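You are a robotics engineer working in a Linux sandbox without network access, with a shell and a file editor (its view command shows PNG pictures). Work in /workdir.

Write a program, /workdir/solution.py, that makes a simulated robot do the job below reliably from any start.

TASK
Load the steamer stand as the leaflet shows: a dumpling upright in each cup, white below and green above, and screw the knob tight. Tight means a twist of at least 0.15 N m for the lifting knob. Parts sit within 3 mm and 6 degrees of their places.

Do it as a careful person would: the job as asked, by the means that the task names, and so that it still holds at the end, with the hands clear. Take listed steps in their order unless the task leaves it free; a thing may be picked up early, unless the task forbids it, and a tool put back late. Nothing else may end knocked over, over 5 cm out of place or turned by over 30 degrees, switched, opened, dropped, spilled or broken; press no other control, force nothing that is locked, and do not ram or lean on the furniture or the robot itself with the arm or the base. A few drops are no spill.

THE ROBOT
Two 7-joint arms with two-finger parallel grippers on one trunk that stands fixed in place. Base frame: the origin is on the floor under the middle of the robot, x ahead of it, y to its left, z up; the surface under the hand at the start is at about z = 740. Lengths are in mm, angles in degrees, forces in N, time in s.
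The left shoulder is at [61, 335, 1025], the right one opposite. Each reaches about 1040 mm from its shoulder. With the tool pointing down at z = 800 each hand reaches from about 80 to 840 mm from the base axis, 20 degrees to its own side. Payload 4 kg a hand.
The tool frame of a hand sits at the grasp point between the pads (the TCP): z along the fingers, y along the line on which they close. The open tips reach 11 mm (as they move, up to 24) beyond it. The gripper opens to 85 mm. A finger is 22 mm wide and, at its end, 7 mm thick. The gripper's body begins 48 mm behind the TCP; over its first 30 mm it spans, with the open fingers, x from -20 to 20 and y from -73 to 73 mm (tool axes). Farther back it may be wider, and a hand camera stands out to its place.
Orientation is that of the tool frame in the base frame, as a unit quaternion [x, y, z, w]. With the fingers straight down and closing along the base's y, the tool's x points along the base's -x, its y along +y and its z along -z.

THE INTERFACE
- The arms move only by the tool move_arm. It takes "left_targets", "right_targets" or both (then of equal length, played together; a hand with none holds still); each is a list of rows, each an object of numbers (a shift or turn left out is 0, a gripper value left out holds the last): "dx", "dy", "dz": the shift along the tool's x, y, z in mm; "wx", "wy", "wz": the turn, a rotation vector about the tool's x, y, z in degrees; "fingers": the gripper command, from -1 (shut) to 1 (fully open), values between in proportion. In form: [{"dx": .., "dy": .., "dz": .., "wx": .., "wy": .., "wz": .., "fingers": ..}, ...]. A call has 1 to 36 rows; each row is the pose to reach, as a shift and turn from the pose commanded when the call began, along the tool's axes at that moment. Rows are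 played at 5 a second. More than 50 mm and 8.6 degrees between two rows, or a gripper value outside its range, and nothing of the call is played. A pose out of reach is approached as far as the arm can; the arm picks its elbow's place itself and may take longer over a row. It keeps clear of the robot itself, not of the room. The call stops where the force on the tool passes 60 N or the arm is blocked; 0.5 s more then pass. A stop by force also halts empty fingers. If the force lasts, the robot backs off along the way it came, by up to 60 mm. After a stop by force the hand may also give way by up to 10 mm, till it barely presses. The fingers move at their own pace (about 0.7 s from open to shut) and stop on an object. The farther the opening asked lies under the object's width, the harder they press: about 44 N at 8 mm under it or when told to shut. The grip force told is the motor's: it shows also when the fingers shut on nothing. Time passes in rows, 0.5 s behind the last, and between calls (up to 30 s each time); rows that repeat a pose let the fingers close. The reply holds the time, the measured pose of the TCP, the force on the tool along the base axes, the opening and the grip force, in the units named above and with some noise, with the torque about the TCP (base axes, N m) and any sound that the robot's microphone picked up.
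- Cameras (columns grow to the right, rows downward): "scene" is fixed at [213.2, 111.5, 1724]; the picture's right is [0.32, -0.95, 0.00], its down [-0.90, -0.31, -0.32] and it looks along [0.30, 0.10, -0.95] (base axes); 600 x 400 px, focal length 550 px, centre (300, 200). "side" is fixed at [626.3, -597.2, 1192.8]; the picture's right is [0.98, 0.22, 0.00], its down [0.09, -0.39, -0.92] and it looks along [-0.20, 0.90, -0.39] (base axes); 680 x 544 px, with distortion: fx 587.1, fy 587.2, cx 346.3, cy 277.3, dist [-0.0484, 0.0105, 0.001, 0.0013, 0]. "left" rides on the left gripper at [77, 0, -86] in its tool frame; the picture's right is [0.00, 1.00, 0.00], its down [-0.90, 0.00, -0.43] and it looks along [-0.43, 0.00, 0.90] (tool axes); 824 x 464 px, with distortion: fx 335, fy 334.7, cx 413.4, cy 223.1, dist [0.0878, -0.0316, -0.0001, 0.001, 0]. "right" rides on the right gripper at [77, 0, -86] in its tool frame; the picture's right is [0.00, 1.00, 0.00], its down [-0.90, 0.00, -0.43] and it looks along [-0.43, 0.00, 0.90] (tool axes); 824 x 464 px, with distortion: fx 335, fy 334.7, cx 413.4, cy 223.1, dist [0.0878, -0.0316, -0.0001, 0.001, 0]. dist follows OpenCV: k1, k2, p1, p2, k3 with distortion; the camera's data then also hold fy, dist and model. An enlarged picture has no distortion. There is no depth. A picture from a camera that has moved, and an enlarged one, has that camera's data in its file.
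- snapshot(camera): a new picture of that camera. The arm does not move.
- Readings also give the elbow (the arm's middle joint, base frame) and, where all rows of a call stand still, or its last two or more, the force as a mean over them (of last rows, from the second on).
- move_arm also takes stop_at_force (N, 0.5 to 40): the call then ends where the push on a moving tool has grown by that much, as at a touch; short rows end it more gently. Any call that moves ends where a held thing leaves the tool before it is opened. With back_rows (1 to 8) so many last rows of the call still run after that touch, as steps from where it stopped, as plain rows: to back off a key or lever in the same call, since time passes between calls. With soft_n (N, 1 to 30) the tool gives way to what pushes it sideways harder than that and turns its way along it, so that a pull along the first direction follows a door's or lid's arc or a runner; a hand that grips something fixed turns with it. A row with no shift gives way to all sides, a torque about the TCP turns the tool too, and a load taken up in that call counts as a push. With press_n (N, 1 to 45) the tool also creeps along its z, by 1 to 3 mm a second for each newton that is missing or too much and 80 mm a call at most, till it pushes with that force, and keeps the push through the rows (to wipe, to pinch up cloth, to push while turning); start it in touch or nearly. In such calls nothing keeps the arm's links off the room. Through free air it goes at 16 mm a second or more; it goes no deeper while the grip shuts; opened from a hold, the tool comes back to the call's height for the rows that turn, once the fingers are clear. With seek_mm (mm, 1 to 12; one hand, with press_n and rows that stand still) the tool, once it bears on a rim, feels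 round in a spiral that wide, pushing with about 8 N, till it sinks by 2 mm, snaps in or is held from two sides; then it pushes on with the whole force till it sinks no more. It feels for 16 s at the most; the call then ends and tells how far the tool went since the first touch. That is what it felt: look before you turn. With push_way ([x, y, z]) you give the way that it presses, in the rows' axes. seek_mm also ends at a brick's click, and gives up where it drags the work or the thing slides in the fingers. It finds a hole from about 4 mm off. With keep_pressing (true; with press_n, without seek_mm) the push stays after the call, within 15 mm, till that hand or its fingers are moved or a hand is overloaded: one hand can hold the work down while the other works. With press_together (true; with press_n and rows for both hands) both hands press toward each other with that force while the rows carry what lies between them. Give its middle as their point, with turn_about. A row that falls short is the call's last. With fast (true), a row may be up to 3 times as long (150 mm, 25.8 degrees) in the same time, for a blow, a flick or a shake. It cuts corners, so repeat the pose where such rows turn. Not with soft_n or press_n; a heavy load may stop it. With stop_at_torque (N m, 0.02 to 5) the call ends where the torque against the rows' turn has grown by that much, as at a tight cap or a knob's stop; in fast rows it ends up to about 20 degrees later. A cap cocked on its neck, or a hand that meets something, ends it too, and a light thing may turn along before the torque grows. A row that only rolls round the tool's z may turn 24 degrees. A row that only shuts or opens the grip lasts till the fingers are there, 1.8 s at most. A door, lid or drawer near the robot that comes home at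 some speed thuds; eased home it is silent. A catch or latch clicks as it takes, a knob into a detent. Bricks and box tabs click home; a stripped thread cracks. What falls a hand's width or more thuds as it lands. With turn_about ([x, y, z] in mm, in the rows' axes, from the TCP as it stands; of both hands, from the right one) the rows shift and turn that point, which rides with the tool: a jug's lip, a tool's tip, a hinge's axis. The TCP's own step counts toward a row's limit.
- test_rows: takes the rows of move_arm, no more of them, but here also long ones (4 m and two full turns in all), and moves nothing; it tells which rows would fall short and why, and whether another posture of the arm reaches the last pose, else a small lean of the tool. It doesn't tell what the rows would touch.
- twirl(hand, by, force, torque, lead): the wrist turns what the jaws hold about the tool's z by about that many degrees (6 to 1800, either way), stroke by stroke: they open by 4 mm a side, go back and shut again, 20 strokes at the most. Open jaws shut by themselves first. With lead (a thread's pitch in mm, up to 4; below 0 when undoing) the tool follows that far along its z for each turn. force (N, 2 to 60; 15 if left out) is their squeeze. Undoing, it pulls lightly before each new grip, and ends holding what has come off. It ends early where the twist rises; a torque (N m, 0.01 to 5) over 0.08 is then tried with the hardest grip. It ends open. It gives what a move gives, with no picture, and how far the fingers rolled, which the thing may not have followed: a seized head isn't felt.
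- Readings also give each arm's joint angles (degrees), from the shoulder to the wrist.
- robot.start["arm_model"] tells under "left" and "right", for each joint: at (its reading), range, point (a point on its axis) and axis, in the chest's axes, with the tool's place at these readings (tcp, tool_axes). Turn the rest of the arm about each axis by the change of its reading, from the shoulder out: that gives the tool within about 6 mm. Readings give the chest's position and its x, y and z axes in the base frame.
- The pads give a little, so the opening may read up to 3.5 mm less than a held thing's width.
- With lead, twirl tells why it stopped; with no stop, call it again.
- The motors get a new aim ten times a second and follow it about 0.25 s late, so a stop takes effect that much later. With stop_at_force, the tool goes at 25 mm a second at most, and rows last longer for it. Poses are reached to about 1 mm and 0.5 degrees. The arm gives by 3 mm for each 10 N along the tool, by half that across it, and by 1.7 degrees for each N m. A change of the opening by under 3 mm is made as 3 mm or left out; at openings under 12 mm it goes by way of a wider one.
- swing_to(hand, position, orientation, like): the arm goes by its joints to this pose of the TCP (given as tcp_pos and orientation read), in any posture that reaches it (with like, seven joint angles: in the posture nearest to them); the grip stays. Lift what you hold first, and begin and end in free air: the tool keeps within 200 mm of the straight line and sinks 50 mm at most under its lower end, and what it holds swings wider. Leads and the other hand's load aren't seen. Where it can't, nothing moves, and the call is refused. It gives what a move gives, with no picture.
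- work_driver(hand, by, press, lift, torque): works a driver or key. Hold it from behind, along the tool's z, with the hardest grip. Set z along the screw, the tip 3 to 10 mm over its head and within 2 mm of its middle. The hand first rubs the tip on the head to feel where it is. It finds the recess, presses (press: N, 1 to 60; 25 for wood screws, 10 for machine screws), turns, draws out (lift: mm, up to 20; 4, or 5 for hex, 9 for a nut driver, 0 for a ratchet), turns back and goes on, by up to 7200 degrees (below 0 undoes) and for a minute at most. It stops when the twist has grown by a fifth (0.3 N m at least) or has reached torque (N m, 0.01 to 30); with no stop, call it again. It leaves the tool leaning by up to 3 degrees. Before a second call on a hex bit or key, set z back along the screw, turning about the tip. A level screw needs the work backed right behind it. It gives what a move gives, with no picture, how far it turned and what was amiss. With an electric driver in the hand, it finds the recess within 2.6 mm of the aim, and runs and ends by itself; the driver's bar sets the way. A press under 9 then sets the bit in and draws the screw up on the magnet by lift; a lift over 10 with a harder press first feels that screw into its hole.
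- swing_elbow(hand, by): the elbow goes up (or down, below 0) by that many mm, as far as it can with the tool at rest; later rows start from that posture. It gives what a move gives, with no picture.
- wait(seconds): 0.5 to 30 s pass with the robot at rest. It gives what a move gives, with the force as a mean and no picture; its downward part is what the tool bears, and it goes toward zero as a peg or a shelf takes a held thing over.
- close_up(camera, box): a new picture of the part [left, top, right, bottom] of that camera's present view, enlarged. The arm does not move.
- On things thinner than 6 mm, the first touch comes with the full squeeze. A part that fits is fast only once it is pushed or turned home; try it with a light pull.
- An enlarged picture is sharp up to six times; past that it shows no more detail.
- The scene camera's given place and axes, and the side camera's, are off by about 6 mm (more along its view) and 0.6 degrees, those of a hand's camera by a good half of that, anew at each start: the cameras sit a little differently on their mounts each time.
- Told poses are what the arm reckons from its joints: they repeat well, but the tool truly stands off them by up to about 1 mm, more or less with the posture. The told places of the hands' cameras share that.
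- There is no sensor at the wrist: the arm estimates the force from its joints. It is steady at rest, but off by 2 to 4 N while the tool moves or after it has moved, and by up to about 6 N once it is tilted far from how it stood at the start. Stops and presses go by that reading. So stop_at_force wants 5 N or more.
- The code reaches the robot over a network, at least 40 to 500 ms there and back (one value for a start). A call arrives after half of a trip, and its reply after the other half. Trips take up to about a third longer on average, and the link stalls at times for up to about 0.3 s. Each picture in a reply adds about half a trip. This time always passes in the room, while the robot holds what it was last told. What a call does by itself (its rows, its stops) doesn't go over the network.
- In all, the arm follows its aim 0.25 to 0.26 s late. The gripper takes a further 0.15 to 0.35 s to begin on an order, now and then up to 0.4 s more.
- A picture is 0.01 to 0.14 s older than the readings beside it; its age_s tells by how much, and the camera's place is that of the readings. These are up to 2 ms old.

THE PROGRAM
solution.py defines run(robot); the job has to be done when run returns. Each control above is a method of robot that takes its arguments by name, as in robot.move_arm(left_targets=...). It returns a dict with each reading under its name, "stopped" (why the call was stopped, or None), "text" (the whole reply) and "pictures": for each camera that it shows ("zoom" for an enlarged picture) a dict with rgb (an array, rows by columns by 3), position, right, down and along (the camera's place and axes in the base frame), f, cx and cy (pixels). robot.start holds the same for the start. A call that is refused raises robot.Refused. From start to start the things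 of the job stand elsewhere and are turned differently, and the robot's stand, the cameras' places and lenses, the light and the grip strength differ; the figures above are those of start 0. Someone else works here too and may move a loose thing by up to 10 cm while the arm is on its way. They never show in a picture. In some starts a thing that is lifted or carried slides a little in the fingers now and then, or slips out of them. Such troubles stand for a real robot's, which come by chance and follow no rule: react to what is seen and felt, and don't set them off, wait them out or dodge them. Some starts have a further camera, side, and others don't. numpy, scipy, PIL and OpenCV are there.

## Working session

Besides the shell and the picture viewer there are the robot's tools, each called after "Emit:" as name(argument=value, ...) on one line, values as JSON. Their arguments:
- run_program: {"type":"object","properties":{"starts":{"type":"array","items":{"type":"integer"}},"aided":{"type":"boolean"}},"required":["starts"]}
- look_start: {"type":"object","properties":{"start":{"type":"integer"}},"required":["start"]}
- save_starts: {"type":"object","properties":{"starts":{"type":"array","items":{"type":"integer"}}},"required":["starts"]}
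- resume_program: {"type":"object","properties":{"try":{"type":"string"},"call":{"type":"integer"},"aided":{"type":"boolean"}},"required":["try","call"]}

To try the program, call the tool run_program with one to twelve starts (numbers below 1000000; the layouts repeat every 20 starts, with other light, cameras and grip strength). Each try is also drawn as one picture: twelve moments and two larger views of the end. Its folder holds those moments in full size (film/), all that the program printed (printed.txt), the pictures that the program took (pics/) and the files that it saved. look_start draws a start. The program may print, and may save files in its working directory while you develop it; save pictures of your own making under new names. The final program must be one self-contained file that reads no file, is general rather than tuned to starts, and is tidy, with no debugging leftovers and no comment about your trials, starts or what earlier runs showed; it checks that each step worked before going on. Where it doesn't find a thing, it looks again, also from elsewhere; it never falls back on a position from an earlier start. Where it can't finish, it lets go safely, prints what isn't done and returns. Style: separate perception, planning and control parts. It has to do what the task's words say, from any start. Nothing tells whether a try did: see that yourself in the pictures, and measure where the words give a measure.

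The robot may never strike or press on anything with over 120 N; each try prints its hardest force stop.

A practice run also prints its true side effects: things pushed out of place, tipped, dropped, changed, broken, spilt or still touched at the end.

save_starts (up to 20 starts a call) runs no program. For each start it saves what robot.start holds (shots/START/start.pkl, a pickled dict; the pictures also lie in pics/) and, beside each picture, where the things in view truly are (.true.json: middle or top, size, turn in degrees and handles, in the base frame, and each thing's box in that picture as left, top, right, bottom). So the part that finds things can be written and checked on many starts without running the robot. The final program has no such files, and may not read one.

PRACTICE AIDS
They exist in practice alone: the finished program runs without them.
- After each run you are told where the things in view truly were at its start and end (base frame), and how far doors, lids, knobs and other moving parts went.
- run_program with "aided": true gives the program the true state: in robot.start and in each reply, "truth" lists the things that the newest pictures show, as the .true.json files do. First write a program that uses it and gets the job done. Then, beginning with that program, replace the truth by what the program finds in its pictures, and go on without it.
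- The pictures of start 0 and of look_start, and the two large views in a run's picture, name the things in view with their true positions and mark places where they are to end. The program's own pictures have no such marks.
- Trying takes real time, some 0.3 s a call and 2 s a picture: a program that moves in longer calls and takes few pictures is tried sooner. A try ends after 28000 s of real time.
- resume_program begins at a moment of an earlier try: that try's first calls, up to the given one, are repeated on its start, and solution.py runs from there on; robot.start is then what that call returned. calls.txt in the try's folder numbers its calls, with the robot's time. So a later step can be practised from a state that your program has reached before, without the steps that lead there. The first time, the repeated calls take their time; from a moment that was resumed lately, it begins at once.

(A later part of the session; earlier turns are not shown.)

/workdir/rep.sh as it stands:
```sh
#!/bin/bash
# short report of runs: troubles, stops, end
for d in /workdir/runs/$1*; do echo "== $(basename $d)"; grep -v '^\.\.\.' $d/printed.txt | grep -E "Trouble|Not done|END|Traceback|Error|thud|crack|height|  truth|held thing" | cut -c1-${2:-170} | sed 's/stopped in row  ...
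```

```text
truly, at the end (base frame, mm): steamer stand middle [442.0, 217.0, 793.0], turned -90.0 degrees; short sleeve middle [443.0, 218.0, 762.0], turned 140.0 degrees; steamer plate middle [442.0, 218.0, 783.0], turned -91.0 degrees; white potato dumpling middle [407.0, 253.0, 790.0], turned -45.0 degrees; white potato dumpling middle [475.0, 183.0, 790.0], turned -157.0 degrees; white potato dumpling middle [408.0, 184.0, 790.0], turned -31.0 degrees; white potato dumpling middle [476.0, 251.0, 790.0], turned -9.0 degrees; long sleeve middle [442.0, 217.0, 802.0], turned 39.0 degrees; steamer plate middle [443.0, 217.0, 830.0], turned -91.0 degrees; green potato dumpling middle [478.0, 251.0, 837.0], turned 13.0 degrees; green potato dumpling middle [407.0, 184.0, 837.0], turned 52.0 degrees; green potato dumpling middle [476.0, 183.0, 837.0], turned 0.0 degrees; green potato dumpling middle [409.0, 251.0, 837.0], turned 21.0 degrees; lifting knob middle [442.0, 217.0, 857.0], turned -102.0 degrees; steamer stand leaflet middle [634.0, 209.0, 873.0], turned -91.0 degrees; peg board middle [291.0, 231.0, 750.0], turned -80.0 degrees
                                                                                                                                                                                                                                                                                                                                                                                                                                                                                                                                                                                                                                                                                                                                                                                                                                                                                                                                                                                                                                                                                                                                                                                                                                                                                     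                                                                                                                                                                                                                                                                                                                                                                                                                                                                                                                                                                                                                                                                                                                                                                                                                                                                                                                                                                                                                                                                                                                                                                                                                                                                                                             .

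start 43: the program ran to its end; ended at 878 s after 406 calls; force stops 0; side effects: none; picture: runs/032_start43/film.png
truly, at the start (base frame, mm): steamer stand middle [506.0, 166.0, 793.0], turned -92.0 degrees; short sleeve middle [298.0, 219.0, 758.0], turned -77.0 degrees; steamer plate middle [351.0, 404.0, 751.0], turned -90.0 degrees; white potato dumpling middle [532.0, 453.0, 763.0], turned -86.0 degrees; white potato dumpling middle [536.0, 397.0, 763.0], turned -49.0 degrees; white potato dumpling middle [540.0, 341.0, 763.0], turned -12.0 degrees; white potato dumpling middle [544.0, 285.0, 763.0], turned 25.0 degrees; long sleeve middle [310.0, 163.0, 765.0], turned -77.0 degrees; steamer plate middle [370.0, -68.0, 751.0], turned -95.0 degrees; green potato dumpling middle [540.0, 56.0, 763.0], turned -92.0 degrees; green potato dumpling middle [538.0, 0.0, 763.0], turned -55.0 degrees; green potato dumpling middle [536.0, -55.0, 763.0], turned -18.0 degrees; green potato dumpling middle [535.0, -111.0, 763.0], turned 19.0 degrees; lifting knob middle [323.0, 106.0, 773.0], turned -77.0 degrees; green dumpling board middle [537.0, -28.0, 744.0], turned -92.0 degrees; white dumpling board middle [538.0, 369.0, 744.0], turned -86.0 degrees
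truly, at the end (base frame, mm): steamer stand middle [506.0, 166.0, 793.0], turned -92.0 degrees; short sleeve middle [507.0, 166.0, 762.0], turned -64.0 degrees; steamer plate middle [507.0, 167.0, 783.0], turned -90.0 degrees; white potato dumpling middle [473.0, 202.0, 790.0], turned -70.0 degrees; white potato dumpling middle [541.0, 133.0, 790.0], turned -152.0 degrees; white potato dumpling middle [473.0, 133.0, 790.0], turned -29.0 degrees; white potato dumpling middle [541.0, 201.0, 790.0], turned 10.0 degrees; long sleeve middle [507.0, 166.0, 802.0], turned -48.0 degrees; steamer plate middle [507.0, 166.0, 830.0], turned -90.0 degrees; green potato dumpling middle [542.0, 201.0, 837.0], turned 30.0 degrees; green potato dumpling middle [473.0, 133.0, 837.0], turned 50.0 degrees; green potato dumpling middle [541.0, 133.0, 837.0], turned 0.0 degrees; green potato dumpling middle [474.0, 200.0, 837.0], turned 20.0 degrees; lifting knob middle [506.0, 166.0, 857.0], turned -64.0 degrees; steamer stand leaflet middle [699.0, 156.0, 873.0], turned -90.0 degrees; white dumpling board middle [538.0, 369.0, 744.0], turned -86.0 degrees
                                                                                                                                                                                                                                                                                                                                                                                                                                                                                                                                                                                                                                                                                                                                                                                                                                                                                                                                                                                                                                                                                                                                                                                                                                                                                       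                                                                                                                                                                                                                                                                                                                                                                                                                                                                                                                                                                                                                                                                                                                                                                                                                                                                                                                                                                                                                                                                                                                                                                                                                                                                                                           .

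start 44: the program ran to its end; ended at 946 s after 440 calls; force stops 0; side effects: none; picture: runs/032_start44/film.png
truly, at the start (base frame, mm): steamer stand middle [535.0, 165.0, 793.0], turned -90.0 degrees; short sleeve middle [361.0, 158.0, 758.0], turned -95.0 degrees; steamer plate middle [412.0, 390.0, 751.0], turned -103.0 degrees; white potato dumpling middle [573.0, 470.0, 763.0], turned -90.0 degrees; white potato dumpling middle [573.0, 414.0, 763.0], turned -53.0 degrees; white potato dumpling middle [573.0, 358.0, 763.0], turned -16.0 degrees; white potato dumpling middle [572.0, 302.0, 763.0], turned 21.0 degrees; long sleeve middle [356.0, 100.0, 765.0], turned -95.0 degrees; steamer plate middle [400.0, -91.0, 751.0], turned -90.0 degrees; green potato dumpling middle [585.0, 17.0, 763.0], turned -99.0 degrees; green potato dumpling middle [576.0, -39.0, 763.0], turned -62.0 degrees; green potato dumpling middle [568.0, -94.0, 763.0], turned -25.0 degrees; green potato dumpling middle [559.0, -149.0, 763.0], turned 12.0 degrees; lifting knob middle [350.0, 42.0, 773.0], turned -95.0 degrees; white dumpling board middle [573.0, 386.0, 744.0], turned -90.0 degrees; green dumpling board middle [572.0, -66.0, 744.0], turned -99.0 degrees
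truly, at the end (base frame, mm): steamer stand middle [535.0, 164.0, 793.0], turned -91.0 degrees; short sleeve middle [535.0, 164.0, 762.0], turned -75.0 degrees; steamer plate middle [535.0, 164.0, 783.0], turned -93.0 degrees; white potato dumpling middle [502.0, 201.0, 790.0], turned -154.0 degrees; white potato dumpling middle [568.0, 129.0, 790.0], turned -39.0 degrees; white potato dumpling middle [499.0, 133.0, 790.0], turned -32.0 degrees; white potato dumpling middle [570.0, 197.0, 790.0], turned 3.0 degrees; long sleeve middle [535.0, 163.0, 802.0], turned -37.0 degrees; steamer plate middle [535.0, 163.0, 830.0], turned -93.0 degrees; green potato dumpling middle [570.0, 197.0, 837.0], turned 3.0 degrees; green potato dumpling middle [498.0, 132.0, 837.0], turned 40.0 degrees; green potato dumpling middle [566.0, 129.0, 837.0], turned -12.0 degrees; green potato dumpling middle [503.0, 199.0, 837.0], turned 9.0 degrees; lifting knob middle [535.0, 164.0, 857.0], turned -88.0 degrees; steamer stand leaflet middle [745.0, 126.0, 873.0], turned -89.0 degrees; white dumpling board middle [573.0, 386.0, 744.0], turned -90.0 degrees
                                                                                                                                                                                                                                                                                                                                                                                                                                                                                                                                                                                                                                                                                                                                                                                                                                                                                                                                                                                                                                                                                                                                                                                                                                                                                        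                                                                                                                                                                                                                                                                                                                                                                                                                                                                                                                                                                                                                                                                                                                                                                                                                                                                                                                                                                                                                                                                                                                                                                                                                                                                                                          .

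start 45: the program ran to its end; ended at 866 s after 402 calls; force stops 0; side effects: none; picture: runs/032_start45/film.png
truly, at the start (base frame, mm): steamer stand middle [408.0, 161.0, 793.0], turned 88.0 degrees; short sleeve middle [247.0, 234.0, 758.0], turned -89.0 degrees; steamer plate middle [324.0, 385.0, 751.0], turned 83.0 degrees; white potato dumpling middle [484.0, 439.0, 763.0], turned -90.0 degrees; white potato dumpling middle [484.0, 383.0, 763.0], turned -53.0 degrees; white potato dumpling middle [484.0, 327.0, 763.0], turned -16.0 degrees; white potato dumpling middle [484.0, 271.0, 763.0], turned 21.0 degrees; long sleeve middle [248.0, 176.0, 765.0], turned -89.0 degrees; steamer plate middle [322.0, -59.0, 751.0], turned -165.0 degrees; green potato dumpling middle [484.0, 59.0, 763.0], turned -90.0 degrees; green potato dumpling middle [484.0, 3.0, 763.0], turned -53.0 degrees; green potato dumpling middle [484.0, -53.0, 763.0], turned -16.0 degrees; green potato dumpling middle [484.0, -109.0, 763.0], turned 21.0 degrees; lifting knob middle [248.0, 118.0, 773.0], turned -89.0 degrees; white dumpling board middle [484.0, 355.0, 744.0], turned -90.0 degrees; green dumpling board middle [484.0, -25.0, 744.0], turned -90.0 degrees
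truly, at the end (base frame, mm): steamer stand middle [408.0, 161.0, 793.0], turned 88.0 degrees; short sleeve middle [407.0, 160.0, 762.0], turned -98.0 degrees; steamer plate middle [408.0, 161.0, 783.0], turned 90.0 degrees; white potato dumpling middle [374.0, 195.0, 790.0], turned -45.0 degrees; white potato dumpling middle [443.0, 127.0, 790.0], turned -157.0 degrees; white potato dumpling middle [374.0, 126.0, 790.0], turned 90.0 degrees; white potato dumpling middle [443.0, 194.0, 790.0], turned 5.0 degrees; long sleeve middle [408.0, 160.0, 802.0], turned -30.0 degrees; steamer plate middle [408.0, 160.0, 830.0], turned -180.0 degrees; green potato dumpling middle [442.0, 195.0, 837.0], turned 14.0 degrees; green potato dumpling middle [374.0, 125.0, 837.0], turned 52.0 degrees; green potato dumpling middle [442.0, 126.0, 837.0], turned 0.0 degrees; green potato dumpling middle [375.0, 194.0, 837.0], turned 21.0 degrees; lifting knob middle [408.0, 161.0, 857.0], turned -95.0 degrees; peg board middle [248.0, 176.0, 750.0], turned -89.0 degrees; steamer stand leaflet middle [640.0, 187.0, 873.0], turned -92.0 degrees
                                                                                                                                                                                                                                                                                                                                                                                                                                                                                                                                                                                                                                                                                                                                                                                                                                                                                                                                                                                                                                                                                                                                                                                                                                                                                                     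                                                                                                                                                                                                                                                                                                                                                                                                                                                                                                                                                                                                                                                                                                                                                                                                                                                                                                                                                                                                                                                                                                                                                                                                                                                                                             .

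start 46: the program ran to its end; ended at 977 s after 436 calls; force stops 0; side effects: none; picture: runs/032_start46/film.png
truly, at the start (base frame, mm): steamer stand middle [488.0, 165.0, 793.0], turned -91.0 degrees; short sleeve middle [380.0, 225.0, 758.0], turned -91.0 degrees; steamer plate middle [369.0, 398.0, 751.0], turned -94.0 degrees; white potato dumpling middle [518.0, 472.0, 763.0], turned -90.0 degrees; white potato dumpling middle [518.0, 416.0, 763.0], turned -53.0 degrees; white potato dumpling middle [519.0, 360.0, 763.0], turned -16.0 degrees; white potato dumpling middle [519.0, 304.0, 763.0], turned 21.0 degrees; long sleeve middle [379.0, 167.0, 765.0], turned -91.0 degrees; steamer plate middle [395.0, -56.0, 751.0], turned -91.0 degrees; green potato dumpling middle [534.0, 59.0, 763.0], turned -90.0 degrees; green potato dumpling middle [534.0, 3.0, 763.0], turned -53.0 degrees; green potato dumpling middle [534.0, -53.0, 763.0], turned -16.0 degrees; green potato dumpling middle [534.0, -109.0, 763.0], turned 21.0 degrees; lifting knob middle [378.0, 109.0, 773.0], turned -91.0 degrees; white dumpling board middle [518.0, 388.0, 744.0], turned -90.0 degrees; green dumpling board middle [534.0, -25.0, 744.0], turned -90.0 degrees
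truly, at the end (base frame, mm): steamer stand middle [488.0, 165.0, 793.0], turned -92.0 degrees; short sleeve middle [488.0, 165.0, 762.0], turned -92.0 degrees; steamer plate middle [489.0, 165.0, 783.0], turned -91.0 degrees; white potato dumpling middle [455.0, 199.0, 790.0], turned 119.0 degrees; white potato dumpling middle [524.0, 131.0, 790.0], turned -37.0 degrees; white potato dumpling middle [455.0, 132.0, 790.0], turned -31.0 degrees; white potato dumpling middle [523.0, 199.0, 790.0], turned 125.0 degrees; long sleeve middle [489.0, 165.0, 802.0], turned -92.0 degrees; steamer plate middle [488.0, 166.0, 830.0], turned -91.0 degrees; green potato dumpling middle [523.0, 199.0, 837.0], turned 14.0 degrees; green potato dumpling middle [453.0, 133.0, 837.0], turned 52.0 degrees; green potato dumpling middle [522.0, 131.0, 837.0], turned -1.0 degrees; green potato dumpling middle [455.0, 199.0, 837.0], turned 21.0 degrees; lifting knob middle [488.0, 165.0, 857.0], turned 3.0 degrees; peg board middle [379.0, 167.0, 750.0], turned -91.0 degrees; steamer stand leaflet middle [691.0, 132.0, 873.0], turned -89.0 degrees
                                                                                                                                                                                                                                                                                                                                                                                                                                                                                                                                                                                                                                                                                                                                                                                                                                                                                                                                                                                                                                                                                                                                                                                                                                                                                                   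                                                                                                                                                                                                                                                                                                                                                                                                                                                                                                                                                                                                                                                                                                                                                                                                                                                                                                                                                                                                                                                                                                                                                                                                                                                                                               .

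start 47: the program ran to its end; ended at 957 s after 411 calls; force stops 0; side effects: none; picture: runs/032_start47/film.png
truly, at the start (base frame, mm): steamer stand middle [565.0, 265.0, 793.0], turned -92.0 degrees; short sleeve middle [383.0, 313.0, 758.0], turned -84.0 degrees; steamer plate middle [416.0, 451.0, 751.0], turned -92.0 degrees; white potato dumpling middle [583.0, 559.0, 763.0], turned -93.0 degrees; white potato dumpling middle [580.0, 503.0, 763.0], turned -56.0 degrees; white potato dumpling middle [577.0, 448.0, 763.0], turned -19.0 degrees; white potato dumpling middle [574.0, 392.0, 763.0], turned 18.0 degrees; long sleeve middle [389.0, 256.0, 765.0], turned -84.0 degrees; steamer plate middle [430.0, 47.0, 751.0], turned -89.0 degrees; green potato dumpling middle [587.0, 133.0, 763.0], turned -95.0 degrees; green potato dumpling middle [583.0, 77.0, 763.0], turned -58.0 degrees; green potato dumpling middle [579.0, 21.0, 763.0], turned -21.0 degrees; green potato dumpling middle [574.0, -35.0, 763.0], turned 16.0 degrees; lifting knob middle [396.0, 198.0, 773.0], turned -84.0 degrees; three well tin middle [410.0, -165.0, 764.0], turned -90.0 degrees; green dumpling board middle [581.0, 49.0, 744.0], turned -95.0 degrees
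truly, at the end (base frame, mm): steamer stand middle [565.0, 265.0, 793.0], turned -92.0 degrees; short sleeve middle [565.0, 266.0, 762.0], turned -106.0 degrees; steamer plate middle [566.0, 265.0, 783.0], turned -90.0 degrees; white potato dumpling middle [533.0, 300.0, 790.0], turned -61.0 degrees; white potato dumpling middle [599.0, 231.0, 790.0], turned -161.0 degrees; white potato dumpling middle [531.0, 232.0, 790.0], turned -33.0 degrees; white potato dumpling middle [599.0, 299.0, 790.0], turned 2.0 degrees; long sleeve middle [565.0, 264.0, 802.0], turned -39.0 degrees; steamer plate middle [566.0, 265.0, 830.0], turned -90.0 degrees; green potato dumpling middle [600.0, 299.0, 837.0], turned 10.0 degrees; green potato dumpling middle [532.0, 231.0, 837.0], turned 48.0 degrees; green potato dumpling middle [600.0, 231.0, 837.0], turned -4.0 degrees; green potato dumpling middle [532.0, 299.0, 837.0], turned 0.0 degrees; lifting knob middle [565.0, 265.0, 857.0], turned -106.0 degrees; steamer stand leaflet middle [746.0, 268.0, 873.0], turned -91.0 degrees; peg board middle [389.0, 256.0, 750.0], turned -84.0 degrees
                                                                                                                                                                                                                                                                                                                                                                                                                                                                                                                                                                                                                                                                                                                                                                                                                                                                                                                                                                                                                                                                                                                                                                                                                                                                                                 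                                                                                                                                                                                                                                                                                                                                                                                                                                                                                                                                                                                                                                                                                                                                                                                                                                                                                                                                                                                                                                                                                                                                                                                                                                                                                                 .

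start 48: the program ran to its end; ended at 919 s after 407 calls; force stops 0; side effects: none; picture: runs/032_start48/film.png
truly, at the start (base frame, mm): steamer stand middle [535.0, 165.0, 793.0], turned -90.0 degrees; short sleeve middle [363.0, 228.0, 758.0], turned -63.0 degrees; steamer plate middle [428.0, 367.0, 751.0], turned -90.0 degrees; white potato dumpling middle [573.0, 443.0, 763.0], turned -88.0 degrees; white potato dumpling middle [575.0, 387.0, 763.0], turned -51.0 degrees; white potato dumpling middle [577.0, 331.0, 763.0], turned -14.0 degrees; white potato dumpling middle [580.0, 275.0, 763.0], turned 23.0 degrees; long sleeve middle [389.0, 176.0, 765.0], turned -63.0 degrees; steamer plate middle [425.0, -47.0, 751.0], turned -83.0 degrees; green potato dumpling middle [571.0, 10.0, 763.0], turned -88.0 degrees; green potato dumpling middle [573.0, -46.0, 763.0], turned -51.0 degrees; green potato dumpling middle [575.0, -102.0, 763.0], turned -14.0 degrees; green potato dumpling middle [577.0, -158.0, 763.0], turned 23.0 degrees; lifting knob middle [415.0, 124.0, 773.0], turned -63.0 degrees; white dumpling board middle [576.0, 359.0, 744.0], turned -88.0 degrees; green dumpling board middle [574.0, -74.0, 744.0], turned -88.0 degrees
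truly, at the end (base frame, mm): steamer stand middle [535.0, 165.0, 793.0], turned -90.0 degrees; short sleeve middle [535.0, 166.0, 762.0], turned -66.0 degrees; steamer plate middle [535.0, 166.0, 783.0], turned -90.0 degrees; white potato dumpling middle [502.0, 200.0, 790.0], turned -43.0 degrees; white potato dumpling middle [569.0, 131.0, 790.0], turned -154.0 degrees; white potato dumpling middle [501.0, 132.0, 790.0], turned 90.0 degrees; white potato dumpling middle [568.0, 199.0, 790.0], turned 8.0 degrees; long sleeve middle [535.0, 165.0, 802.0], turned -33.0 degrees; steamer plate middle [536.0, 165.0, 830.0], turned -90.0 degrees; green potato dumpling middle [570.0, 199.0, 837.0], turned 17.0 degrees; green potato dumpling middle [502.0, 130.0, 837.0], turned 56.0 degrees; green potato dumpling middle [570.0, 131.0, 837.0], turned 0.0 degrees; green potato dumpling middle [502.0, 198.0, 837.0], turned 23.0 degrees; lifting knob middle [535.0, 165.0, 857.0], turned -140.0 degrees; steamer stand leaflet middle [735.0, 151.0, 873.0], turned -88.0 degrees; peg board middle [389.0, 176.0, 750.0], turned -63.0 degrees
                                                                                                                                                                                                                                                                                                                                                                                                                                                                                                                                                                                                                                                                                                                                                                                                                                                                                                                                                                                                                                                                                                                                                                                                                                                                                                   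                                                                                                                                                                                                                                                                                                                                                                                                                                                                                                                                                                                                                                                                                                                                                                                                                                                                                                                                                                                                                                                                                                                                                                                                                                                                                               .

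start 49: the program ran to its end; ended at 911 s after 410 calls; force stops 0; side effects: none; picture: runs/032_start49/film.png
truly, at the start (base frame, mm): steamer stand middle [535.0, 165.0, 793.0], turned -90.0 degrees; short sleeve middle [379.0, 220.0, 758.0], turned -72.0 degrees; steamer plate middle [404.0, 379.0, 751.0], turned -89.0 degrees; white potato dumpling middle [581.0, 467.0, 763.0], turned -95.0 degrees; white potato dumpling middle [576.0, 411.0, 763.0], turned -58.0 degrees; white potato dumpling middle [571.0, 355.0, 763.0], turned -21.0 degrees; white potato dumpling middle [566.0, 299.0, 763.0], turned 16.0 degrees; long sleeve middle [397.0, 165.0, 765.0], turned -72.0 degrees; steamer plate middle [411.0, -73.0, 751.0], turned -84.0 degrees; green potato dumpling middle [584.0, 59.0, 763.0], turned -90.0 degrees; green potato dumpling middle [584.0, 3.0, 763.0], turned -53.0 degrees; green potato dumpling middle [584.0, -53.0, 763.0], turned -16.0 degrees; green potato dumpling middle [584.0, -109.0, 763.0], turned 21.0 degrees; lifting knob middle [415.0, 109.0, 773.0], turned -72.0 degrees; white dumpling board middle [574.0, 383.0, 744.0], turned -95.0 degrees; peg board middle [397.0, 165.0, 750.0], turned -72.0 degrees
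truly, at the end (base frame, mm): steamer stand middle [535.0, 165.0, 793.0], turned -90.0 degrees; short sleeve middle [535.0, 165.0, 762.0], turned -80.0 degrees; steamer plate middle [535.0, 166.0, 783.0], turned -91.0 degrees; white potato dumpling middle [502.0, 200.0, 790.0], turned -51.0 degrees; white potato dumpling middle [569.0, 130.0, 790.0], turned -151.0 degrees; white potato dumpling middle [501.0, 133.0, 790.0], turned -22.0 degrees; white potato dumpling middle [570.0, 199.0, 790.0], turned 15.0 degrees; long sleeve middle [535.0, 165.0, 802.0], turned -42.0 degrees; steamer plate middle [535.0, 165.0, 830.0], turned -91.0 degrees; green potato dumpling middle [570.0, 197.0, 837.0], turned 15.0 degrees; green potato dumpling middle [500.0, 133.0, 837.0], turned 53.0 degrees; green potato dumpling middle [568.0, 130.0, 837.0], turned 0.0 degrees; green potato dumpling middle [502.0, 199.0, 837.0], turned 22.0 degrees; lifting knob middle [535.0, 165.0, 857.0], turned -105.0 degrees; steamer stand leaflet middle [733.0, 151.0, 873.0], turned -91.0 degrees; peg board middle [397.0, 165.0, 750.0], turned -72.0 degrees
                                                                                                                                                                                                                                                                                                                                                                                                                                                                                                                                                                                                                                                                                                                                                                                                                                                                                                                                                                                                                                                                                                                                                                                                                                                                                                 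                                                                                                                                                                                                                                                                                                                                                                                                                                                                                                                                                                                                                                                                                                                                                                                                                                                                                                                                                                                                                                                                                                                                                                                                                                                                                                 .

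start 50: the program ran to its end; ended at 887 s after 417 calls; force stops 0; side effects: st green broken; picture: runs/032_start50/film.png
truly, at the start (base frame, mm): steamer stand middle [435.0, 165.0, 793.0], turned -90.0 degrees; short sleeve middle [297.0, 269.0, 758.0], turned -96.0 degrees; steamer plate middle [327.0, 425.0, 751.0], turned 70.0 degrees; white potato dumpling middle [484.0, 439.0, 763.0], turned -90.0 degrees; white potato dumpling middle [484.0, 383.0, 763.0], turned -53.0 degrees; white potato dumpling middle [484.0, 327.0, 763.0], turned -16.0 degrees; white potato dumpling middle [484.0, 271.0, 763.0], turned 21.0 degrees; long sleeve middle [291.0, 212.0, 765.0], turned -96.0 degrees; steamer plate middle [329.0, -62.0, 751.0], turned -101.0 degrees; green potato dumpling middle [484.0, 59.0, 763.0], turned -90.0 degrees; green potato dumpling middle [484.0, 3.0, 763.0], turned -53.0 degrees; green potato dumpling middle [484.0, -53.0, 763.0], turned -16.0 degrees; green potato dumpling middle [484.0, -109.0, 763.0], turned 21.0 degrees; lifting knob middle [284.0, 154.0, 773.0], turned -96.0 degrees; white dumpling board middle [484.0, 355.0, 744.0], turned -90.0 degrees; green dumpling board middle [484.0, -25.0, 744.0], turned -90.0 degrees
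truly, at the end (base frame, mm): steamer stand middle [435.0, 165.0, 793.0], turned -90.0 degrees; short sleeve middle [435.0, 166.0, 762.0], turned 155.0 degrees; steamer plate middle [435.0, 166.0, 783.0], turned 90.0 degrees; white potato dumpling middle [401.0, 199.0, 790.0], turned -44.0 degrees; white potato dumpling middle [469.0, 131.0, 790.0], turned -157.0 degrees; white potato dumpling middle [401.0, 132.0, 790.0], turned 89.0 degrees; white potato dumpling middle [470.0, 200.0, 790.0], turned 5.0 degrees; long sleeve middle [434.0, 165.0, 802.0], turned -156.0 degrees; steamer plate middle [435.0, 166.0, 830.0], turned -91.0 degrees; green potato dumpling middle [470.0, 198.0, 837.0], turned 15.0 degrees; green potato dumpling middle [401.0, 132.0, 837.0], turned 52.0 degrees; green potato dumpling middle [468.0, 131.0, 837.0], turned 0.0 degrees; green potato dumpling middle [401.0, 200.0, 837.0], turned 22.0 degrees; lifting knob middle [435.0, 165.0, 857.0], turned -119.0 degrees; steamer stand leaflet middle [637.0, 170.0, 873.0], turned -89.0 degrees; peg board middle [290.0, 212.0, 750.0], turned -96.0 degrees
                                                                                                                                                                                                                                                                                                                                                                                                                                                                                                                                                                                                                                                                                                                                                                                                                                                                                                                                                                                                                                                                                                                                                                                                                                                                                                   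                                                                                                                                                                                                                                                                                                                                                                                                                                                                                                                                                                                                                                                                                                                                                                                                                                                                                                                                                                                                                                                                                                                                                                                                                                                                                               .

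start 51: the program ran to its end; ended at 851 s after 406 calls; force stops 0; side effects: none; picture: runs/032_start51/film.png
truly, at the start (base frame, mm): steamer stand middle [535.0, 165.0, 793.0], turned -90.0 degrees; short sleeve middle [415.0, 230.0, 758.0], turned -90.0 degrees; steamer plate middle [418.0, 405.0, 751.0], turned -96.0 degrees; white potato dumpling middle [584.0, 455.0, 763.0], turned -90.0 degrees; white potato dumpling middle [583.0, 399.0, 763.0], turned -53.0 degrees; white potato dumpling middle [583.0, 343.0, 763.0], turned -16.0 degrees; white potato dumpling middle [583.0, 287.0, 763.0], turned 21.0 degrees; long sleeve middle [415.0, 172.0, 765.0], turned -90.0 degrees; steamer plate middle [447.0, -75.0, 751.0], turned -99.0 degrees; green potato dumpling middle [604.0, 20.0, 763.0], turned -91.0 degrees; green potato dumpling middle [603.0, -36.0, 763.0], turned -54.0 degrees; green potato dumpling middle [602.0, -92.0, 763.0], turned -17.0 degrees; green potato dumpling middle [602.0, -148.0, 763.0], turned 20.0 degrees; lifting knob middle [416.0, 114.0, 773.0], turned -90.0 degrees; white dumpling board middle [583.0, 371.0, 744.0], turned -90.0 degrees; peg board middle [415.0, 172.0, 750.0], turned -90.0 degrees
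truly, at the end (base frame, mm): steamer stand middle [534.0, 165.0, 793.0], turned -92.0 degrees; short sleeve middle [534.0, 165.0, 762.0], turned -91.0 degrees; steamer plate middle [535.0, 165.0, 783.0], turned -92.0 degrees; white potato dumpling middle [502.0, 201.0, 790.0], turned -77.0 degrees; white potato dumpling middle [566.0, 131.0, 790.0], turned -157.0 degrees; white potato dumpling middle [499.0, 133.0, 790.0], turned -33.0 degrees; white potato dumpling middle [570.0, 198.0, 790.0], turned 3.0 degrees; long sleeve middle [534.0, 165.0, 802.0], turned -92.0 degrees; steamer plate middle [534.0, 166.0, 830.0], turned -92.0 degrees; green potato dumpling middle [569.0, 199.0, 837.0], turned 9.0 degrees; green potato dumpling middle [499.0, 134.0, 837.0], turned 54.0 degrees; green potato dumpling middle [567.0, 130.0, 837.0], turned -2.0 degrees; green potato dumpling middle [502.0, 201.0, 837.0], turned 19.0 degrees; lifting knob middle [534.0, 165.0, 857.0], turned -128.0 degrees; peg board middle [415.0, 172.0, 750.0], turned -90.0 degrees; steamer stand leaflet middle [752.0, 192.0, 873.0], turned -90.0 degrees
                                                                                                                                                                                                                                                                                                                                                                                                                                                                                                                                                                                                                                                                                                                                                                                                                                                                                                                                                                                                                                                                                                                                                                                                                                                                                                  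                                                                                                                                                                                                                                                                                                                                                                                                                                                                                                                                                                                                                                                                                                                                                                                                                                                                                                                                                                                                                                                                                                                                                                                                                                                                                                .
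```

```bash
cd /workdir; ./rep.sh 032 200 | grep -v "truth\|height" ; grep -n -E "green|stop:" runs/032_start50/printed.txt | cut -c1-230 | tail -42
```

```text
== 032_start40
   #290 t=492.5 move_arm stop: LEFT | None | tcp [583.1, -53.0, 785.7] w 37.2 f 1.1 F [0.9, 0.6, 0.1]
   #343 t=565.2 move_arm stop: LEFT | None | tcp [384.4, 102.6, 877.1] w 0.0 f 19.0 F [2.0, 0.5, -0.5]
Trouble: the knob slipped out of the fingers.
END 451 995.3 tight True rolled 2169.0 elbow 374.0 329.8 wall 513.0 cpu 54
== 032_start41
   #140 t=241.7 move_arm stop: LEFT | None | tcp [583.5, 483.3, 784.9] w 37.2 f 0.4 F [-1.9, 1.0, -1.1]
END 412 874.7 tight True rolled 2169.0 elbow 456.2 371.0 wall 612.0 cpu 36
== 032_start42
   #313 t=525.0 move_arm stop: LEFT | None | tcp [467.5, -85.5, 785.0] w 36.7 f 0.8 F [-1.6, -1.1, -0.9]
END 399 872.3 tight True rolled 2169.0 elbow 434.2 346.0 wall 561.0 cpu 38
== 032_start43
   #290 t=490.7 move_arm stop: LEFT | None | tcp [536.7, -55.8, 784.6] w 36.4 f 0.9 F [-0.5, 0.5, 0.8]
END 406 877.9 tight True rolled 2170.0 elbow 373.0 326.3 wall 510.0 cpu 37
== 032_start44
   #136 t=237.2 move_arm stop: LEFT | None | tcp [572.0, 414.9, 777.2] w 46.0 f 0.9 F [0.5, -0.3, 0.6]
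Trouble: the white dumpling is not where it was.
END 440 946.3 tight True rolled 2169.0 elbow 381.1 325.1 wall 513.0 cpu 51
== 032_start45
END 402 866.2 tight True rolled 2170.0 elbow 405.0 322.0 wall 510.0 cpu 39
== 032_start46
Trouble: the plate is not where it was.
END 436 977.0 tight True rolled 2169.0 elbow 388.0 328.0 wall 513.0 cpu 49
== 032_start47
   #138 t=271.6 move_arm stop: LEFT | None | tcp [579.8, 504.6, 898.9] w 36.4 f 1.7 F [-0.5, -2.2, -0.7]
   #266 t=493.1 move_arm stop: LEFT | None | tcp [583.5, 77.6, 787.2] w 36.8 f 1.0 F [-0.9, -1.3, -0.6]
   #319 t=583.5 move_arm stop: LEFT | None | tcp [574.1, -33.9, 777.7] w 39.6 f 0.1 F [0.5, -0.4, -0.7]
END 411 956.0 tight True rolled 2169.0 elbow 431.8 369.0 wall 612.0 cpu 37
== 032_start48
   #135 t=256.3 move_arm stop: LEFT | None | tcp [575.7, 387.7, 786.7] w 36.7 f 0.9 F [-1.5, -0.9, 0.3]
END 407 918.6 tight True rolled 2170.0 elbow 404.0 325.0 wall 513.0 cpu 38
== 032_start49
   #141 t=258.0 move_arm stop: LEFT | None | tcp [577.0, 410.9, 785.4] w 36.4 f 1.0 F [0.5, -0.1, -0.2]
   #292 t=512.0 move_arm stop: LEFT | None | tcp [583.3, -52.0, 785.0] w 36.4 f 1.2 F [-0.5, 0.2, -1.2]
END 410 910.9 tight True rolled 2170.0 elbow 376.9 324.8 wall 513.0 cpu 39
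== 032_start50
END 417 887.3 tight True rolled 2169.0 elbow 405.0 326.1 wall 510.0 cpu 38
== 032_start51
   #163 t=273.2 move_arm stop: LEFT | None | tcp [584.5, 452.2, 784.9] w 36.8 f 0.2 F [0.0, 0.1, -0.3]
   #268 t=431.4 swing_to stop: LEFT | None | tcp [588.9, 9.1, 902.2] w 36.8 f 1.2 F [-1.1, 0.0, -0.6]
END 406 851.0 tight True rolled 2169.0 elbow 374.2 324.0 wall 513.0 cpu 37
79:   #199 t=350.5 move_arm stop: stopped in row 23 (left hand): the force on the tool changed by as muc | None | tcp [431.6, 164.9, 827.6] w 19.6 f 43.8 F [3.4, -1.7, 2.0]
80:   #200 t=351.6 move_arm stop: stopped in row 3 (left hand): the force on the tool changed by as much | None | tcp [431.6, 164.9, 827.6] w 19.6 f 43.9 F [3.7, -1.2, 1.4]
81:   #201 t=352.8 move_arm stop: stopped in row 3 (left hand): the force on the tool changed by as much | None | tcp [431.6, 164.9, 827.6] w 19.6 f 43.4 F [3.5, -1.1, 1.7]
100:     #238 standing green dumpling sight<follow s=0.82 err [-0.3 -0.6 -0.2] tilt 0.0/0
101:     take green dumpling ang [120.   0.   0.] w 36.2 gap 12.6 slide False watch True
102:     #241 standing green dumpling sight<follow s=0.78 err [-0.5 -0.4 -0.2] tilt 0.0/0
103:     #243 standing green dumpling sight<follow s=0.76 err [-0.4 -0.4 -0.2] tilt 0.0/0
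104:     #251 held green dumpling s=0.67 w=36.4 f=1.1 slid [0. 0. 0.] 0.0 err [-0.2 -0.5  0.4] tilt 0.2/0
106:     #254 held green dumpling s=0.66 w=36.4 f=0.8 slid [-0.5  0.   0. ] 0.0 err [ 0.  -0.5  0.8] tilt 0.1/0
109:The green dumpling is in place.
110:     #263 standing green dumpling sight<follow s=0.82 err [-0.2 -0.3 -0.2] tilt 0.0/0
111:     take green dumpling ang [120.   0.   0.] w 36.2 gap 17.5 slide False watch True
112:     #265 standing green dumpling sight<follow s=0.78 err [-0.5 -0.6 -0.2] tilt 0.0/0
113:     #267 standing green dumpling sight<follow s=0.74 err [-0.5 -0.4 -0.2] tilt 0.0/0
114:     #275 held green dumpling s=0.73 w=36.4 f=1.0 slid [ 1. -0. -0.] 0.0 err [ 0.4 -1.1  0.7] tilt 0.1/0
116:     #278 held green dumpling s=0.78 w=36.4 f=1.3 slid [-0.5  0.   0. ] 0.0 err [-0.  -0.4  0.1] tilt 0.2/0
119:The green dumpling is in place.
120:     #287 standing green dumpling sight<follow s=0.82 err [-0.4 -0.4 -0.2] tilt 0.0/0
121:     take green dumpling ang [120.   0.   0.] w 36.2 gap 17.8 slide False watch True
122:     #289 standing green dumpling sight<follow s=0.78 err [-0.4 -0.3 -0.2] tilt 0.0/0
123:     #291 standing green dumpling sight<follow s=0.74 err [-0.6 -0.5 -0.2] tilt 0.0/0
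124:     #299 held green dumpling s=0.76 w=36.9 f=0.9 slid [0. 0. 0.] 0.0 err [ 0.3 -0.1 -0.2] tilt 0.1/0
126:     #302 held green dumpling s=0.70 w=36.9 f=0.5 slid [0. 0. 0.] 0.0 err [-0.2 -0.2 -0.3] tilt 0.0/0
129:The green dumpling is in place.
130:     #311 standing green dumpling sight<follow s=0.82 err [-0.4 -0.5 -0.2] tilt 0.0/0
131:     take green dumpling ang [135.   0.   0.] w 36.2 gap 32.5 slide False watch True
132:     #313 standing green dumpling sight<follow s=0.78 err [-0.5 -0.6 -0.2] tilt 0.0/0
133:     #315 standing green dumpling sight<follow s=0.76 err [-0.6 -0.5 -0.2] tilt 0.0/0
134:     #331 held green dumpling s=0.77 w=35.6 f=0.6 slid [-0.5 -0.  -0. ] 0.0 err [-0.2 -0.   0.2] tilt 0.2/0
136:     #334 held green dumpling s=0.77 w=35.6 f=0.6 slid [ 0.5 -0.   0. ] 0.0 err [0.5 0.2 0.3] tilt 0.3/0
139:The green dumpling is in place.
148:   #357 t=577.6 move_arm stop: stopped in row 6 (left hand): the force on the tool changed by as much | None | tcp [434.7, 164.9, 898.6] w 31.6 f 43.9 F [1.3, -0.9, 2.3]
153:   #408 t=859.5 twirl stop: the twist at the wrist rose to the torque asked for | None | tcp [435.2, 164.9, 890.9] w 47.2 f 0.0 F [1.9, 0.5, 0.5]
```

```bash
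cd /workdir; sed -n 311,340p runs/032_start50/calls.txt | tr '\n' ';'; echo; grep -h "held .* dumpling" runs/032*/printed.txt runs/027*/printed.txt | sed 's/.*w=\([0-9.]*\) f=\([0-9.]*\).*/\1 \2/' | python -c "
import sys,numpy as np
a=np.loadtxt(sys.stdin)
for w in np.unique(a[:,0]):
    f=a[a[:,0]==w,1]; print(w,len(f),f.min(),np.median(f),f.max())"; grep -l broken runs/*/printed.txt; cp solution.py cache/dev_032.py; cat > solution.py <<'E'
def run(robot):
    s=robot.start
    print(s['left_width'],s['left_grasp_force'],s['left_tcp_pos'])
E
```

```text
311 518.2 s close_up;312 522.6 s move_arm;313 522.6 s close_up;314 525.0 s move_arm;315 525.0 s close_up;316 526.6 s move_arm;317 527.7 s wait;318 529.1 s move_arm;319 530.2 s wait;320 531.2 s move_arm;321 532.2 s wait;322 533.7 s move_arm;323 534.7 s wait;324 535.7 s move_arm;325 536.7 s wait;326 537.9 s move_arm;327 538.9 s wait;328 540.1 s move_arm;329 541.1 s wait;330 544.5 s move_arm;331 544.6 s close_up;332 547.9 s swing_to;333 548.0 s snapshot;334 548.2 s close_up;335 551.1 s move_arm;336 552.5 s move_arm;337 553.5 s wait;338 555.1 s move_arm;339 555.1 s snapshot;340 557.0 s swing_to;
34.0 2 1.2 1.5499999999999998 1.9
34.8 5 1.3 1.4 2.0
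34.9 2 1.6 1.8 2.0
35.1 6 1.5 1.95 2.1
35.2 6 1.8 2.25 2.5
35.4 1 0.1 0.1 0.1
35.5 6 0.6 1.6 2.1
35.6 14 0.6 1.65 2.1
35.7 4 1.7 2.2 2.3
35.9 7 0.1 1.3 1.8
36.0 25 0.0 1.6 2.6
36.3 4 0.7 0.85 1.1
36.4 109 0.0 1.1 1.8
36.5 28 0.3 1.25 1.7
36.7 48 0.2 0.9 1.7
36.8 62 0.1 1.0 2.0
36.9 6 0.0 0.9 1.4
37.2 13 0.0 0.9 1.4
```

Emit:
resume_program(try="runs/032_start50", call=315)

```text
start 50: the program ran to its end; ended at 525 s after 0 calls; force stops 0; side effects: none; picture: runs/033_start50/film.png
truly, at the start (base frame, mm): steamer stand middle [435.0, 165.0, 793.0], turned -90.0 degrees; short sleeve middle [297.0, 269.0, 758.0], turned -96.0 degrees; steamer plate middle [327.0, 425.0, 751.0], turned 70.0 degrees; white potato dumpling middle [484.0, 439.0, 763.0], turned -90.0 degrees; white potato dumpling middle [484.0, 383.0, 763.0], turned -53.0 degrees; white potato dumpling middle [484.0, 327.0, 763.0], turned -16.0 degrees; white potato dumpling middle [484.0, 271.0, 763.0], turned 21.0 degrees; long sleeve middle [291.0, 212.0, 765.0], turned -96.0 degrees; steamer plate middle [329.0, -62.0, 751.0], turned -101.0 degrees; green potato dumpling middle [484.0, 59.0, 763.0], turned -90.0 degrees; green potato dumpling middle [484.0, 3.0, 763.0], turned -53.0 degrees; green potato dumpling middle [484.0, -53.0, 763.0], turned -16.0 degrees; green potato dumpling middle [484.0, -109.0, 763.0], turned 21.0 degrees; lifting knob middle [284.0, 154.0, 773.0], turned -96.0 degrees; white dumpling board middle [484.0, 355.0, 744.0], turned -90.0 degrees; green dumpling board middle [484.0, -25.0, 744.0], turned -90.0 degrees
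truly, at the end (base frame, mm): steamer stand middle [435.0, 165.0, 793.0], turned -90.0 degrees; short sleeve middle [435.0, 166.0, 762.0], turned 155.0 degrees; steamer plate middle [435.0, 166.0, 783.0], turned 90.0 degrees; white potato dumpling middle [401.0, 199.0, 790.0], turned -44.0 degrees; white potato dumpling middle [469.0, 131.0, 790.0], turned -157.0 degrees; white potato dumpling middle [401.0, 132.0, 790.0], turned 89.0 degrees; white potato dumpling middle [470.0, 200.0, 790.0], turned 5.0 degrees; long sleeve middle [434.0, 165.0, 802.0], turned -156.0 degrees; steamer plate middle [435.0, 166.0, 830.0], turned -91.0 degrees; green potato dumpling middle [470.0, 198.0, 837.0], turned 15.0 degrees; green potato dumpling middle [401.0, 132.0, 837.0], turned 52.0 degrees; green potato dumpling middle [468.0, 131.0, 837.0], turned 0.0 degrees; green potato dumpling middle [484.0, -109.0, 763.0], turned 21.0 degrees; lifting knob middle [284.0, 154.0, 773.0], turned -96.0 degrees; green dumpling board middle [484.0, -25.0, 744.0], turned -90.0 degrees; quartered tin middle [475.0, -275.0, 764.0], turned -90.0 degrees
49.6 0.0 [483.8, -109.6, 777.0]
```

```bash
cd /workdir; cat > solution.py <<'E'
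def run(robot):
    def grip(o):
        r=robot.move_arm(left_targets=[{"fingers":2*o/85-1}]*2); a=(r['left_width'],r['left_grasp_force'],r['stopped'])
        r=robot.wait(seconds=.5); print(o,a,r['left_width'],r['left_grasp_force'],r['left_contact_force'])
    for o in (43,39.6,36.2,39.6,35.8,39.6,35.2): grip(o)
    for i in range(6):
        r=robot.wait(seconds=.5); print(r['left_width'],r['left_grasp_force'],end='; ')
E
```

```text
(no output)
```

Emit:
resume_program(try="runs/032_start50", call=315)

```text
start 50: the program ran to its end; ended at 548 s after 20 calls; force stops 0; side effects: st green broken; st green is still touched; picture: runs/034_start50/film.png
truly, at the start (base frame, mm): steamer stand middle [435.0, 165.0, 793.0], turned -90.0 degrees; short sleeve middle [297.0, 269.0, 758.0], turned -96.0 degrees; steamer plate middle [327.0, 425.0, 751.0], turned 70.0 degrees; white potato dumpling middle [484.0, 439.0, 763.0], turned -90.0 degrees; white potato dumpling middle [484.0, 383.0, 763.0], turned -53.0 degrees; white potato dumpling middle [484.0, 327.0, 763.0], turned -16.0 degrees; white potato dumpling middle [484.0, 271.0, 763.0], turned 21.0 degrees; long sleeve middle [291.0, 212.0, 765.0], turned -96.0 degrees; steamer plate middle [329.0, -62.0, 751.0], turned -101.0 degrees; green potato dumpling middle [484.0, 59.0, 763.0], turned -90.0 degrees; green potato dumpling middle [484.0, 3.0, 763.0], turned -53.0 degrees; green potato dumpling middle [484.0, -53.0, 763.0], turned -16.0 degrees; green potato dumpling middle [484.0, -109.0, 763.0], turned 21.0 degrees; lifting knob middle [284.0, 154.0, 773.0], turned -96.0 degrees; white dumpling board middle [484.0, 355.0, 744.0], turned -90.0 degrees; green dumpling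 board middle [484.0, -25.0, 744.0], turned -90.0 degrees
truly, at the end (base frame, mm): steamer stand middle [435.0, 165.0, 793.0], turned -90.0 degrees; steamer plate middle [435.0, 166.0, 783.0], turned 90.0 degrees; white potato dumpling middle [401.0, 199.0, 790.0], turned -44.0 degrees; white potato dumpling middle [469.0, 131.0, 790.0], turned -157.0 degrees; white potato dumpling middle [401.0, 132.0, 790.0], turned 89.0 degrees; steamer plate middle [435.0, 166.0, 830.0], turned -91.0 degrees; green potato dumpling middle [470.0, 198.0, 837.0], turned 15.0 degrees; green potato dumpling middle [401.0, 132.0, 837.0], turned 52.0 degrees; green potato dumpling middle [468.0, 131.0, 837.0], turned 0.0 degrees; green potato dumpling middle [484.0, -109.0, 763.0], turned 21.0 degrees; lifting knob middle [284.0, 154.0, 773.0], turned -96.0 degrees; green dumpling board middle [484.0, -25.0, 744.0], turned -90.0 degrees; quartered tin middle [475.0, -275.0, 764.0], turned -90.0 degrees; three well tin middle [310.0, -265.0, 764.0], turned -90.0 degrees; steamer stand leaflet middle [637.0, 170.0, 873.0], turned -89.0 degrees; tiffin lid middle [468.0, -448.0, 749.0], turned -90.0 degrees
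43 (43.6, 0.0, None) 43.6 0.2 [1.9, -1.3, 0.7]
39.6 (39.6, 0.0, None) 39.6 0.1 [1.8, -1.2, 0.8]
36.2 (35.2, 13.3, None) 36.4 0.0 [1.9, -1.3, 0.7]
39.6 (39.6, 0.0, None) 39.6 0.0 [1.8, -1.3, 0.7]
35.8 (35.6, 0.7, None) 35.6 1.1 [1.9, -1.4, 0.9]
39.6 (39.6, 0.1, None) 39.6 0.1 [1.9, -1.2, 0.8]
35.2 (35.6, 0.6, None) 35.6 0.5 [1.7, -1.2, 0.7]
35.6 0.6; 35.6 0.7; 35.6 0.0; 35.6 0.4; 35.6 1.1; 35.6 0.0;
```

```bash
cd /workdir; cat > solution.py <<'E'
def run(robot):
    def grip(o):
        r=robot.move_arm(left_targets=[{"fingers":2*o/85-1}]*2); a=(r['time_s'],r['left_width'],r['left_grasp_force'],r['stopped']); t=r['text']
        r=robot.wait(seconds=.5); print(o,a,r['left_width'],r['left_grasp_force']); return t
    for o in (43,39.6,36.2): t=grip(o)
    print(t[:900])
E
```

```text
(no output)
```

Emit:
resume_program(try="runs/032_start50", call=315)

```text
start 50: the program ran to its end; ended at 532 s after 6 calls; force stops 0; side effects: st green broken; picture: runs/035_start50/film.png
truly, at the start (base frame, mm): steamer stand middle [435.0, 165.0, 793.0], turned -90.0 degrees; short sleeve middle [297.0, 269.0, 758.0], turned -96.0 degrees; steamer plate middle [327.0, 425.0, 751.0], turned 70.0 degrees; white potato dumpling middle [484.0, 439.0, 763.0], turned -90.0 degrees; white potato dumpling middle [484.0, 383.0, 763.0], turned -53.0 degrees; white potato dumpling middle [484.0, 327.0, 763.0], turned -16.0 degrees; white potato dumpling middle [484.0, 271.0, 763.0], turned 21.0 degrees; long sleeve middle [291.0, 212.0, 765.0], turned -96.0 degrees; steamer plate middle [329.0, -62.0, 751.0], turned -101.0 degrees; green potato dumpling middle [484.0, 59.0, 763.0], turned -90.0 degrees; green potato dumpling middle [484.0, 3.0,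 763.0], turned -53.0 degrees; green potato dumpling middle [484.0, -53.0, 763.0], turned -16.0 degrees; green potato dumpling middle [484.0, -109.0, 763.0], turned 21.0 degrees; lifting knob middle [284.0, 154.0, 773.0], turned -96.0 degrees; white dumpling board middle [484.0, 355.0, 744.0], turned -90.0 degrees; green dumpling board middle [484.0, -25.0, 744.0], turned -90.0 degrees
truly, at the end (base frame, mm): steamer stand middle [435.0, 165.0, 793.0], turned -90.0 degrees; steamer plate middle [435.0, 166.0, 783.0], turned 90.0 degrees; white potato dumpling middle [401.0, 199.0, 790.0], turned -44.0 degrees; white potato dumpling middle [469.0, 131.0, 790.0], turned -157.0 degrees; white potato dumpling middle [401.0, 132.0, 790.0], turned 89.0 degrees; steamer plate middle [435.0, 166.0, 830.0], turned -91.0 degrees; green potato dumpling middle [470.0, 198.0, 837.0], turned 15.0 degrees; green potato dumpling middle [401.0, 132.0, 837.0], turned 52.0 degrees; green potato dumpling middle [468.0, 131.0, 837.0], turned 0.0 degrees; green potato dumpling middle [484.0, -109.0, 763.0], turned 21.0 degrees; lifting knob middle [284.0, 154.0, 773.0], turned -96.0 degrees; green dumpling board middle [484.0, -25.0, 744.0], turned -90.0 degrees; quartered tin middle [475.0, -275.0, 764.0], turned -90.0 degrees; three well tin middle [310.0, -265.0, 764.0], turned -90.0 degrees; steamer stand leaflet middle [637.0, 170.0, 873.0], turned -89.0 degrees; tiffin lid middle [468.0, -448.0, 749.0], turned -90.0 degrees
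43 (526.2, 43.6, 0.0, None) 43.6 0.2
39.6 (528.8, 39.6, 0.0, None) 39.6 0.1
36.2 (530.8, 35.2, 13.3, None) 36.4 0.0
time_s: 530.8
left_tcp_pos: [483.8, -109.6, 777.4]
left_orientation: [0.923, -0.384, 0.003, -0.003]
left_contact_force: [1.9, -1.2, 1.5]
left_mean force: [1.84, -1.24, 0.96]
left_wrist_torque: [0.18, 0.37, -0.04]
left_width: 35.2
left_grasp_force: 13.3
left_joint angles: [46.6, 55.8, 1.0, 67.9, -0.6, 56.2, -0.5]
left_elbow: [302.9, 81.0, 1261.1]
right_tcp_pos: [478.9, -445.6, 1074.4]
right_orientation: [0.496, 0.868, 0.002, -0.001]
right_contact_force: [0.6, 0.4, 2.3]
right_mean force: [0.64, 0.41, 2.28]
right_wrist_torque: [-0.28, 0.15, 0.19]
right_width: 85.2
right_grasp_force: 0.0
right_joint angles: [-14.4, 17.0, 1.9, 81.0, -0.9, 82.1, 136.9]
right_elbow: [178.1, -366.1, 1427.1]
left joints allow a turn about the tool's z of: [210.0, -200.0]
chest position: [0.0, 0.0, 1024.8]
chest axes: [[1.0, 0.0, 0.0], [0.0, 1.0, 0.0], [0.0, 0.0, 1.0]]
```

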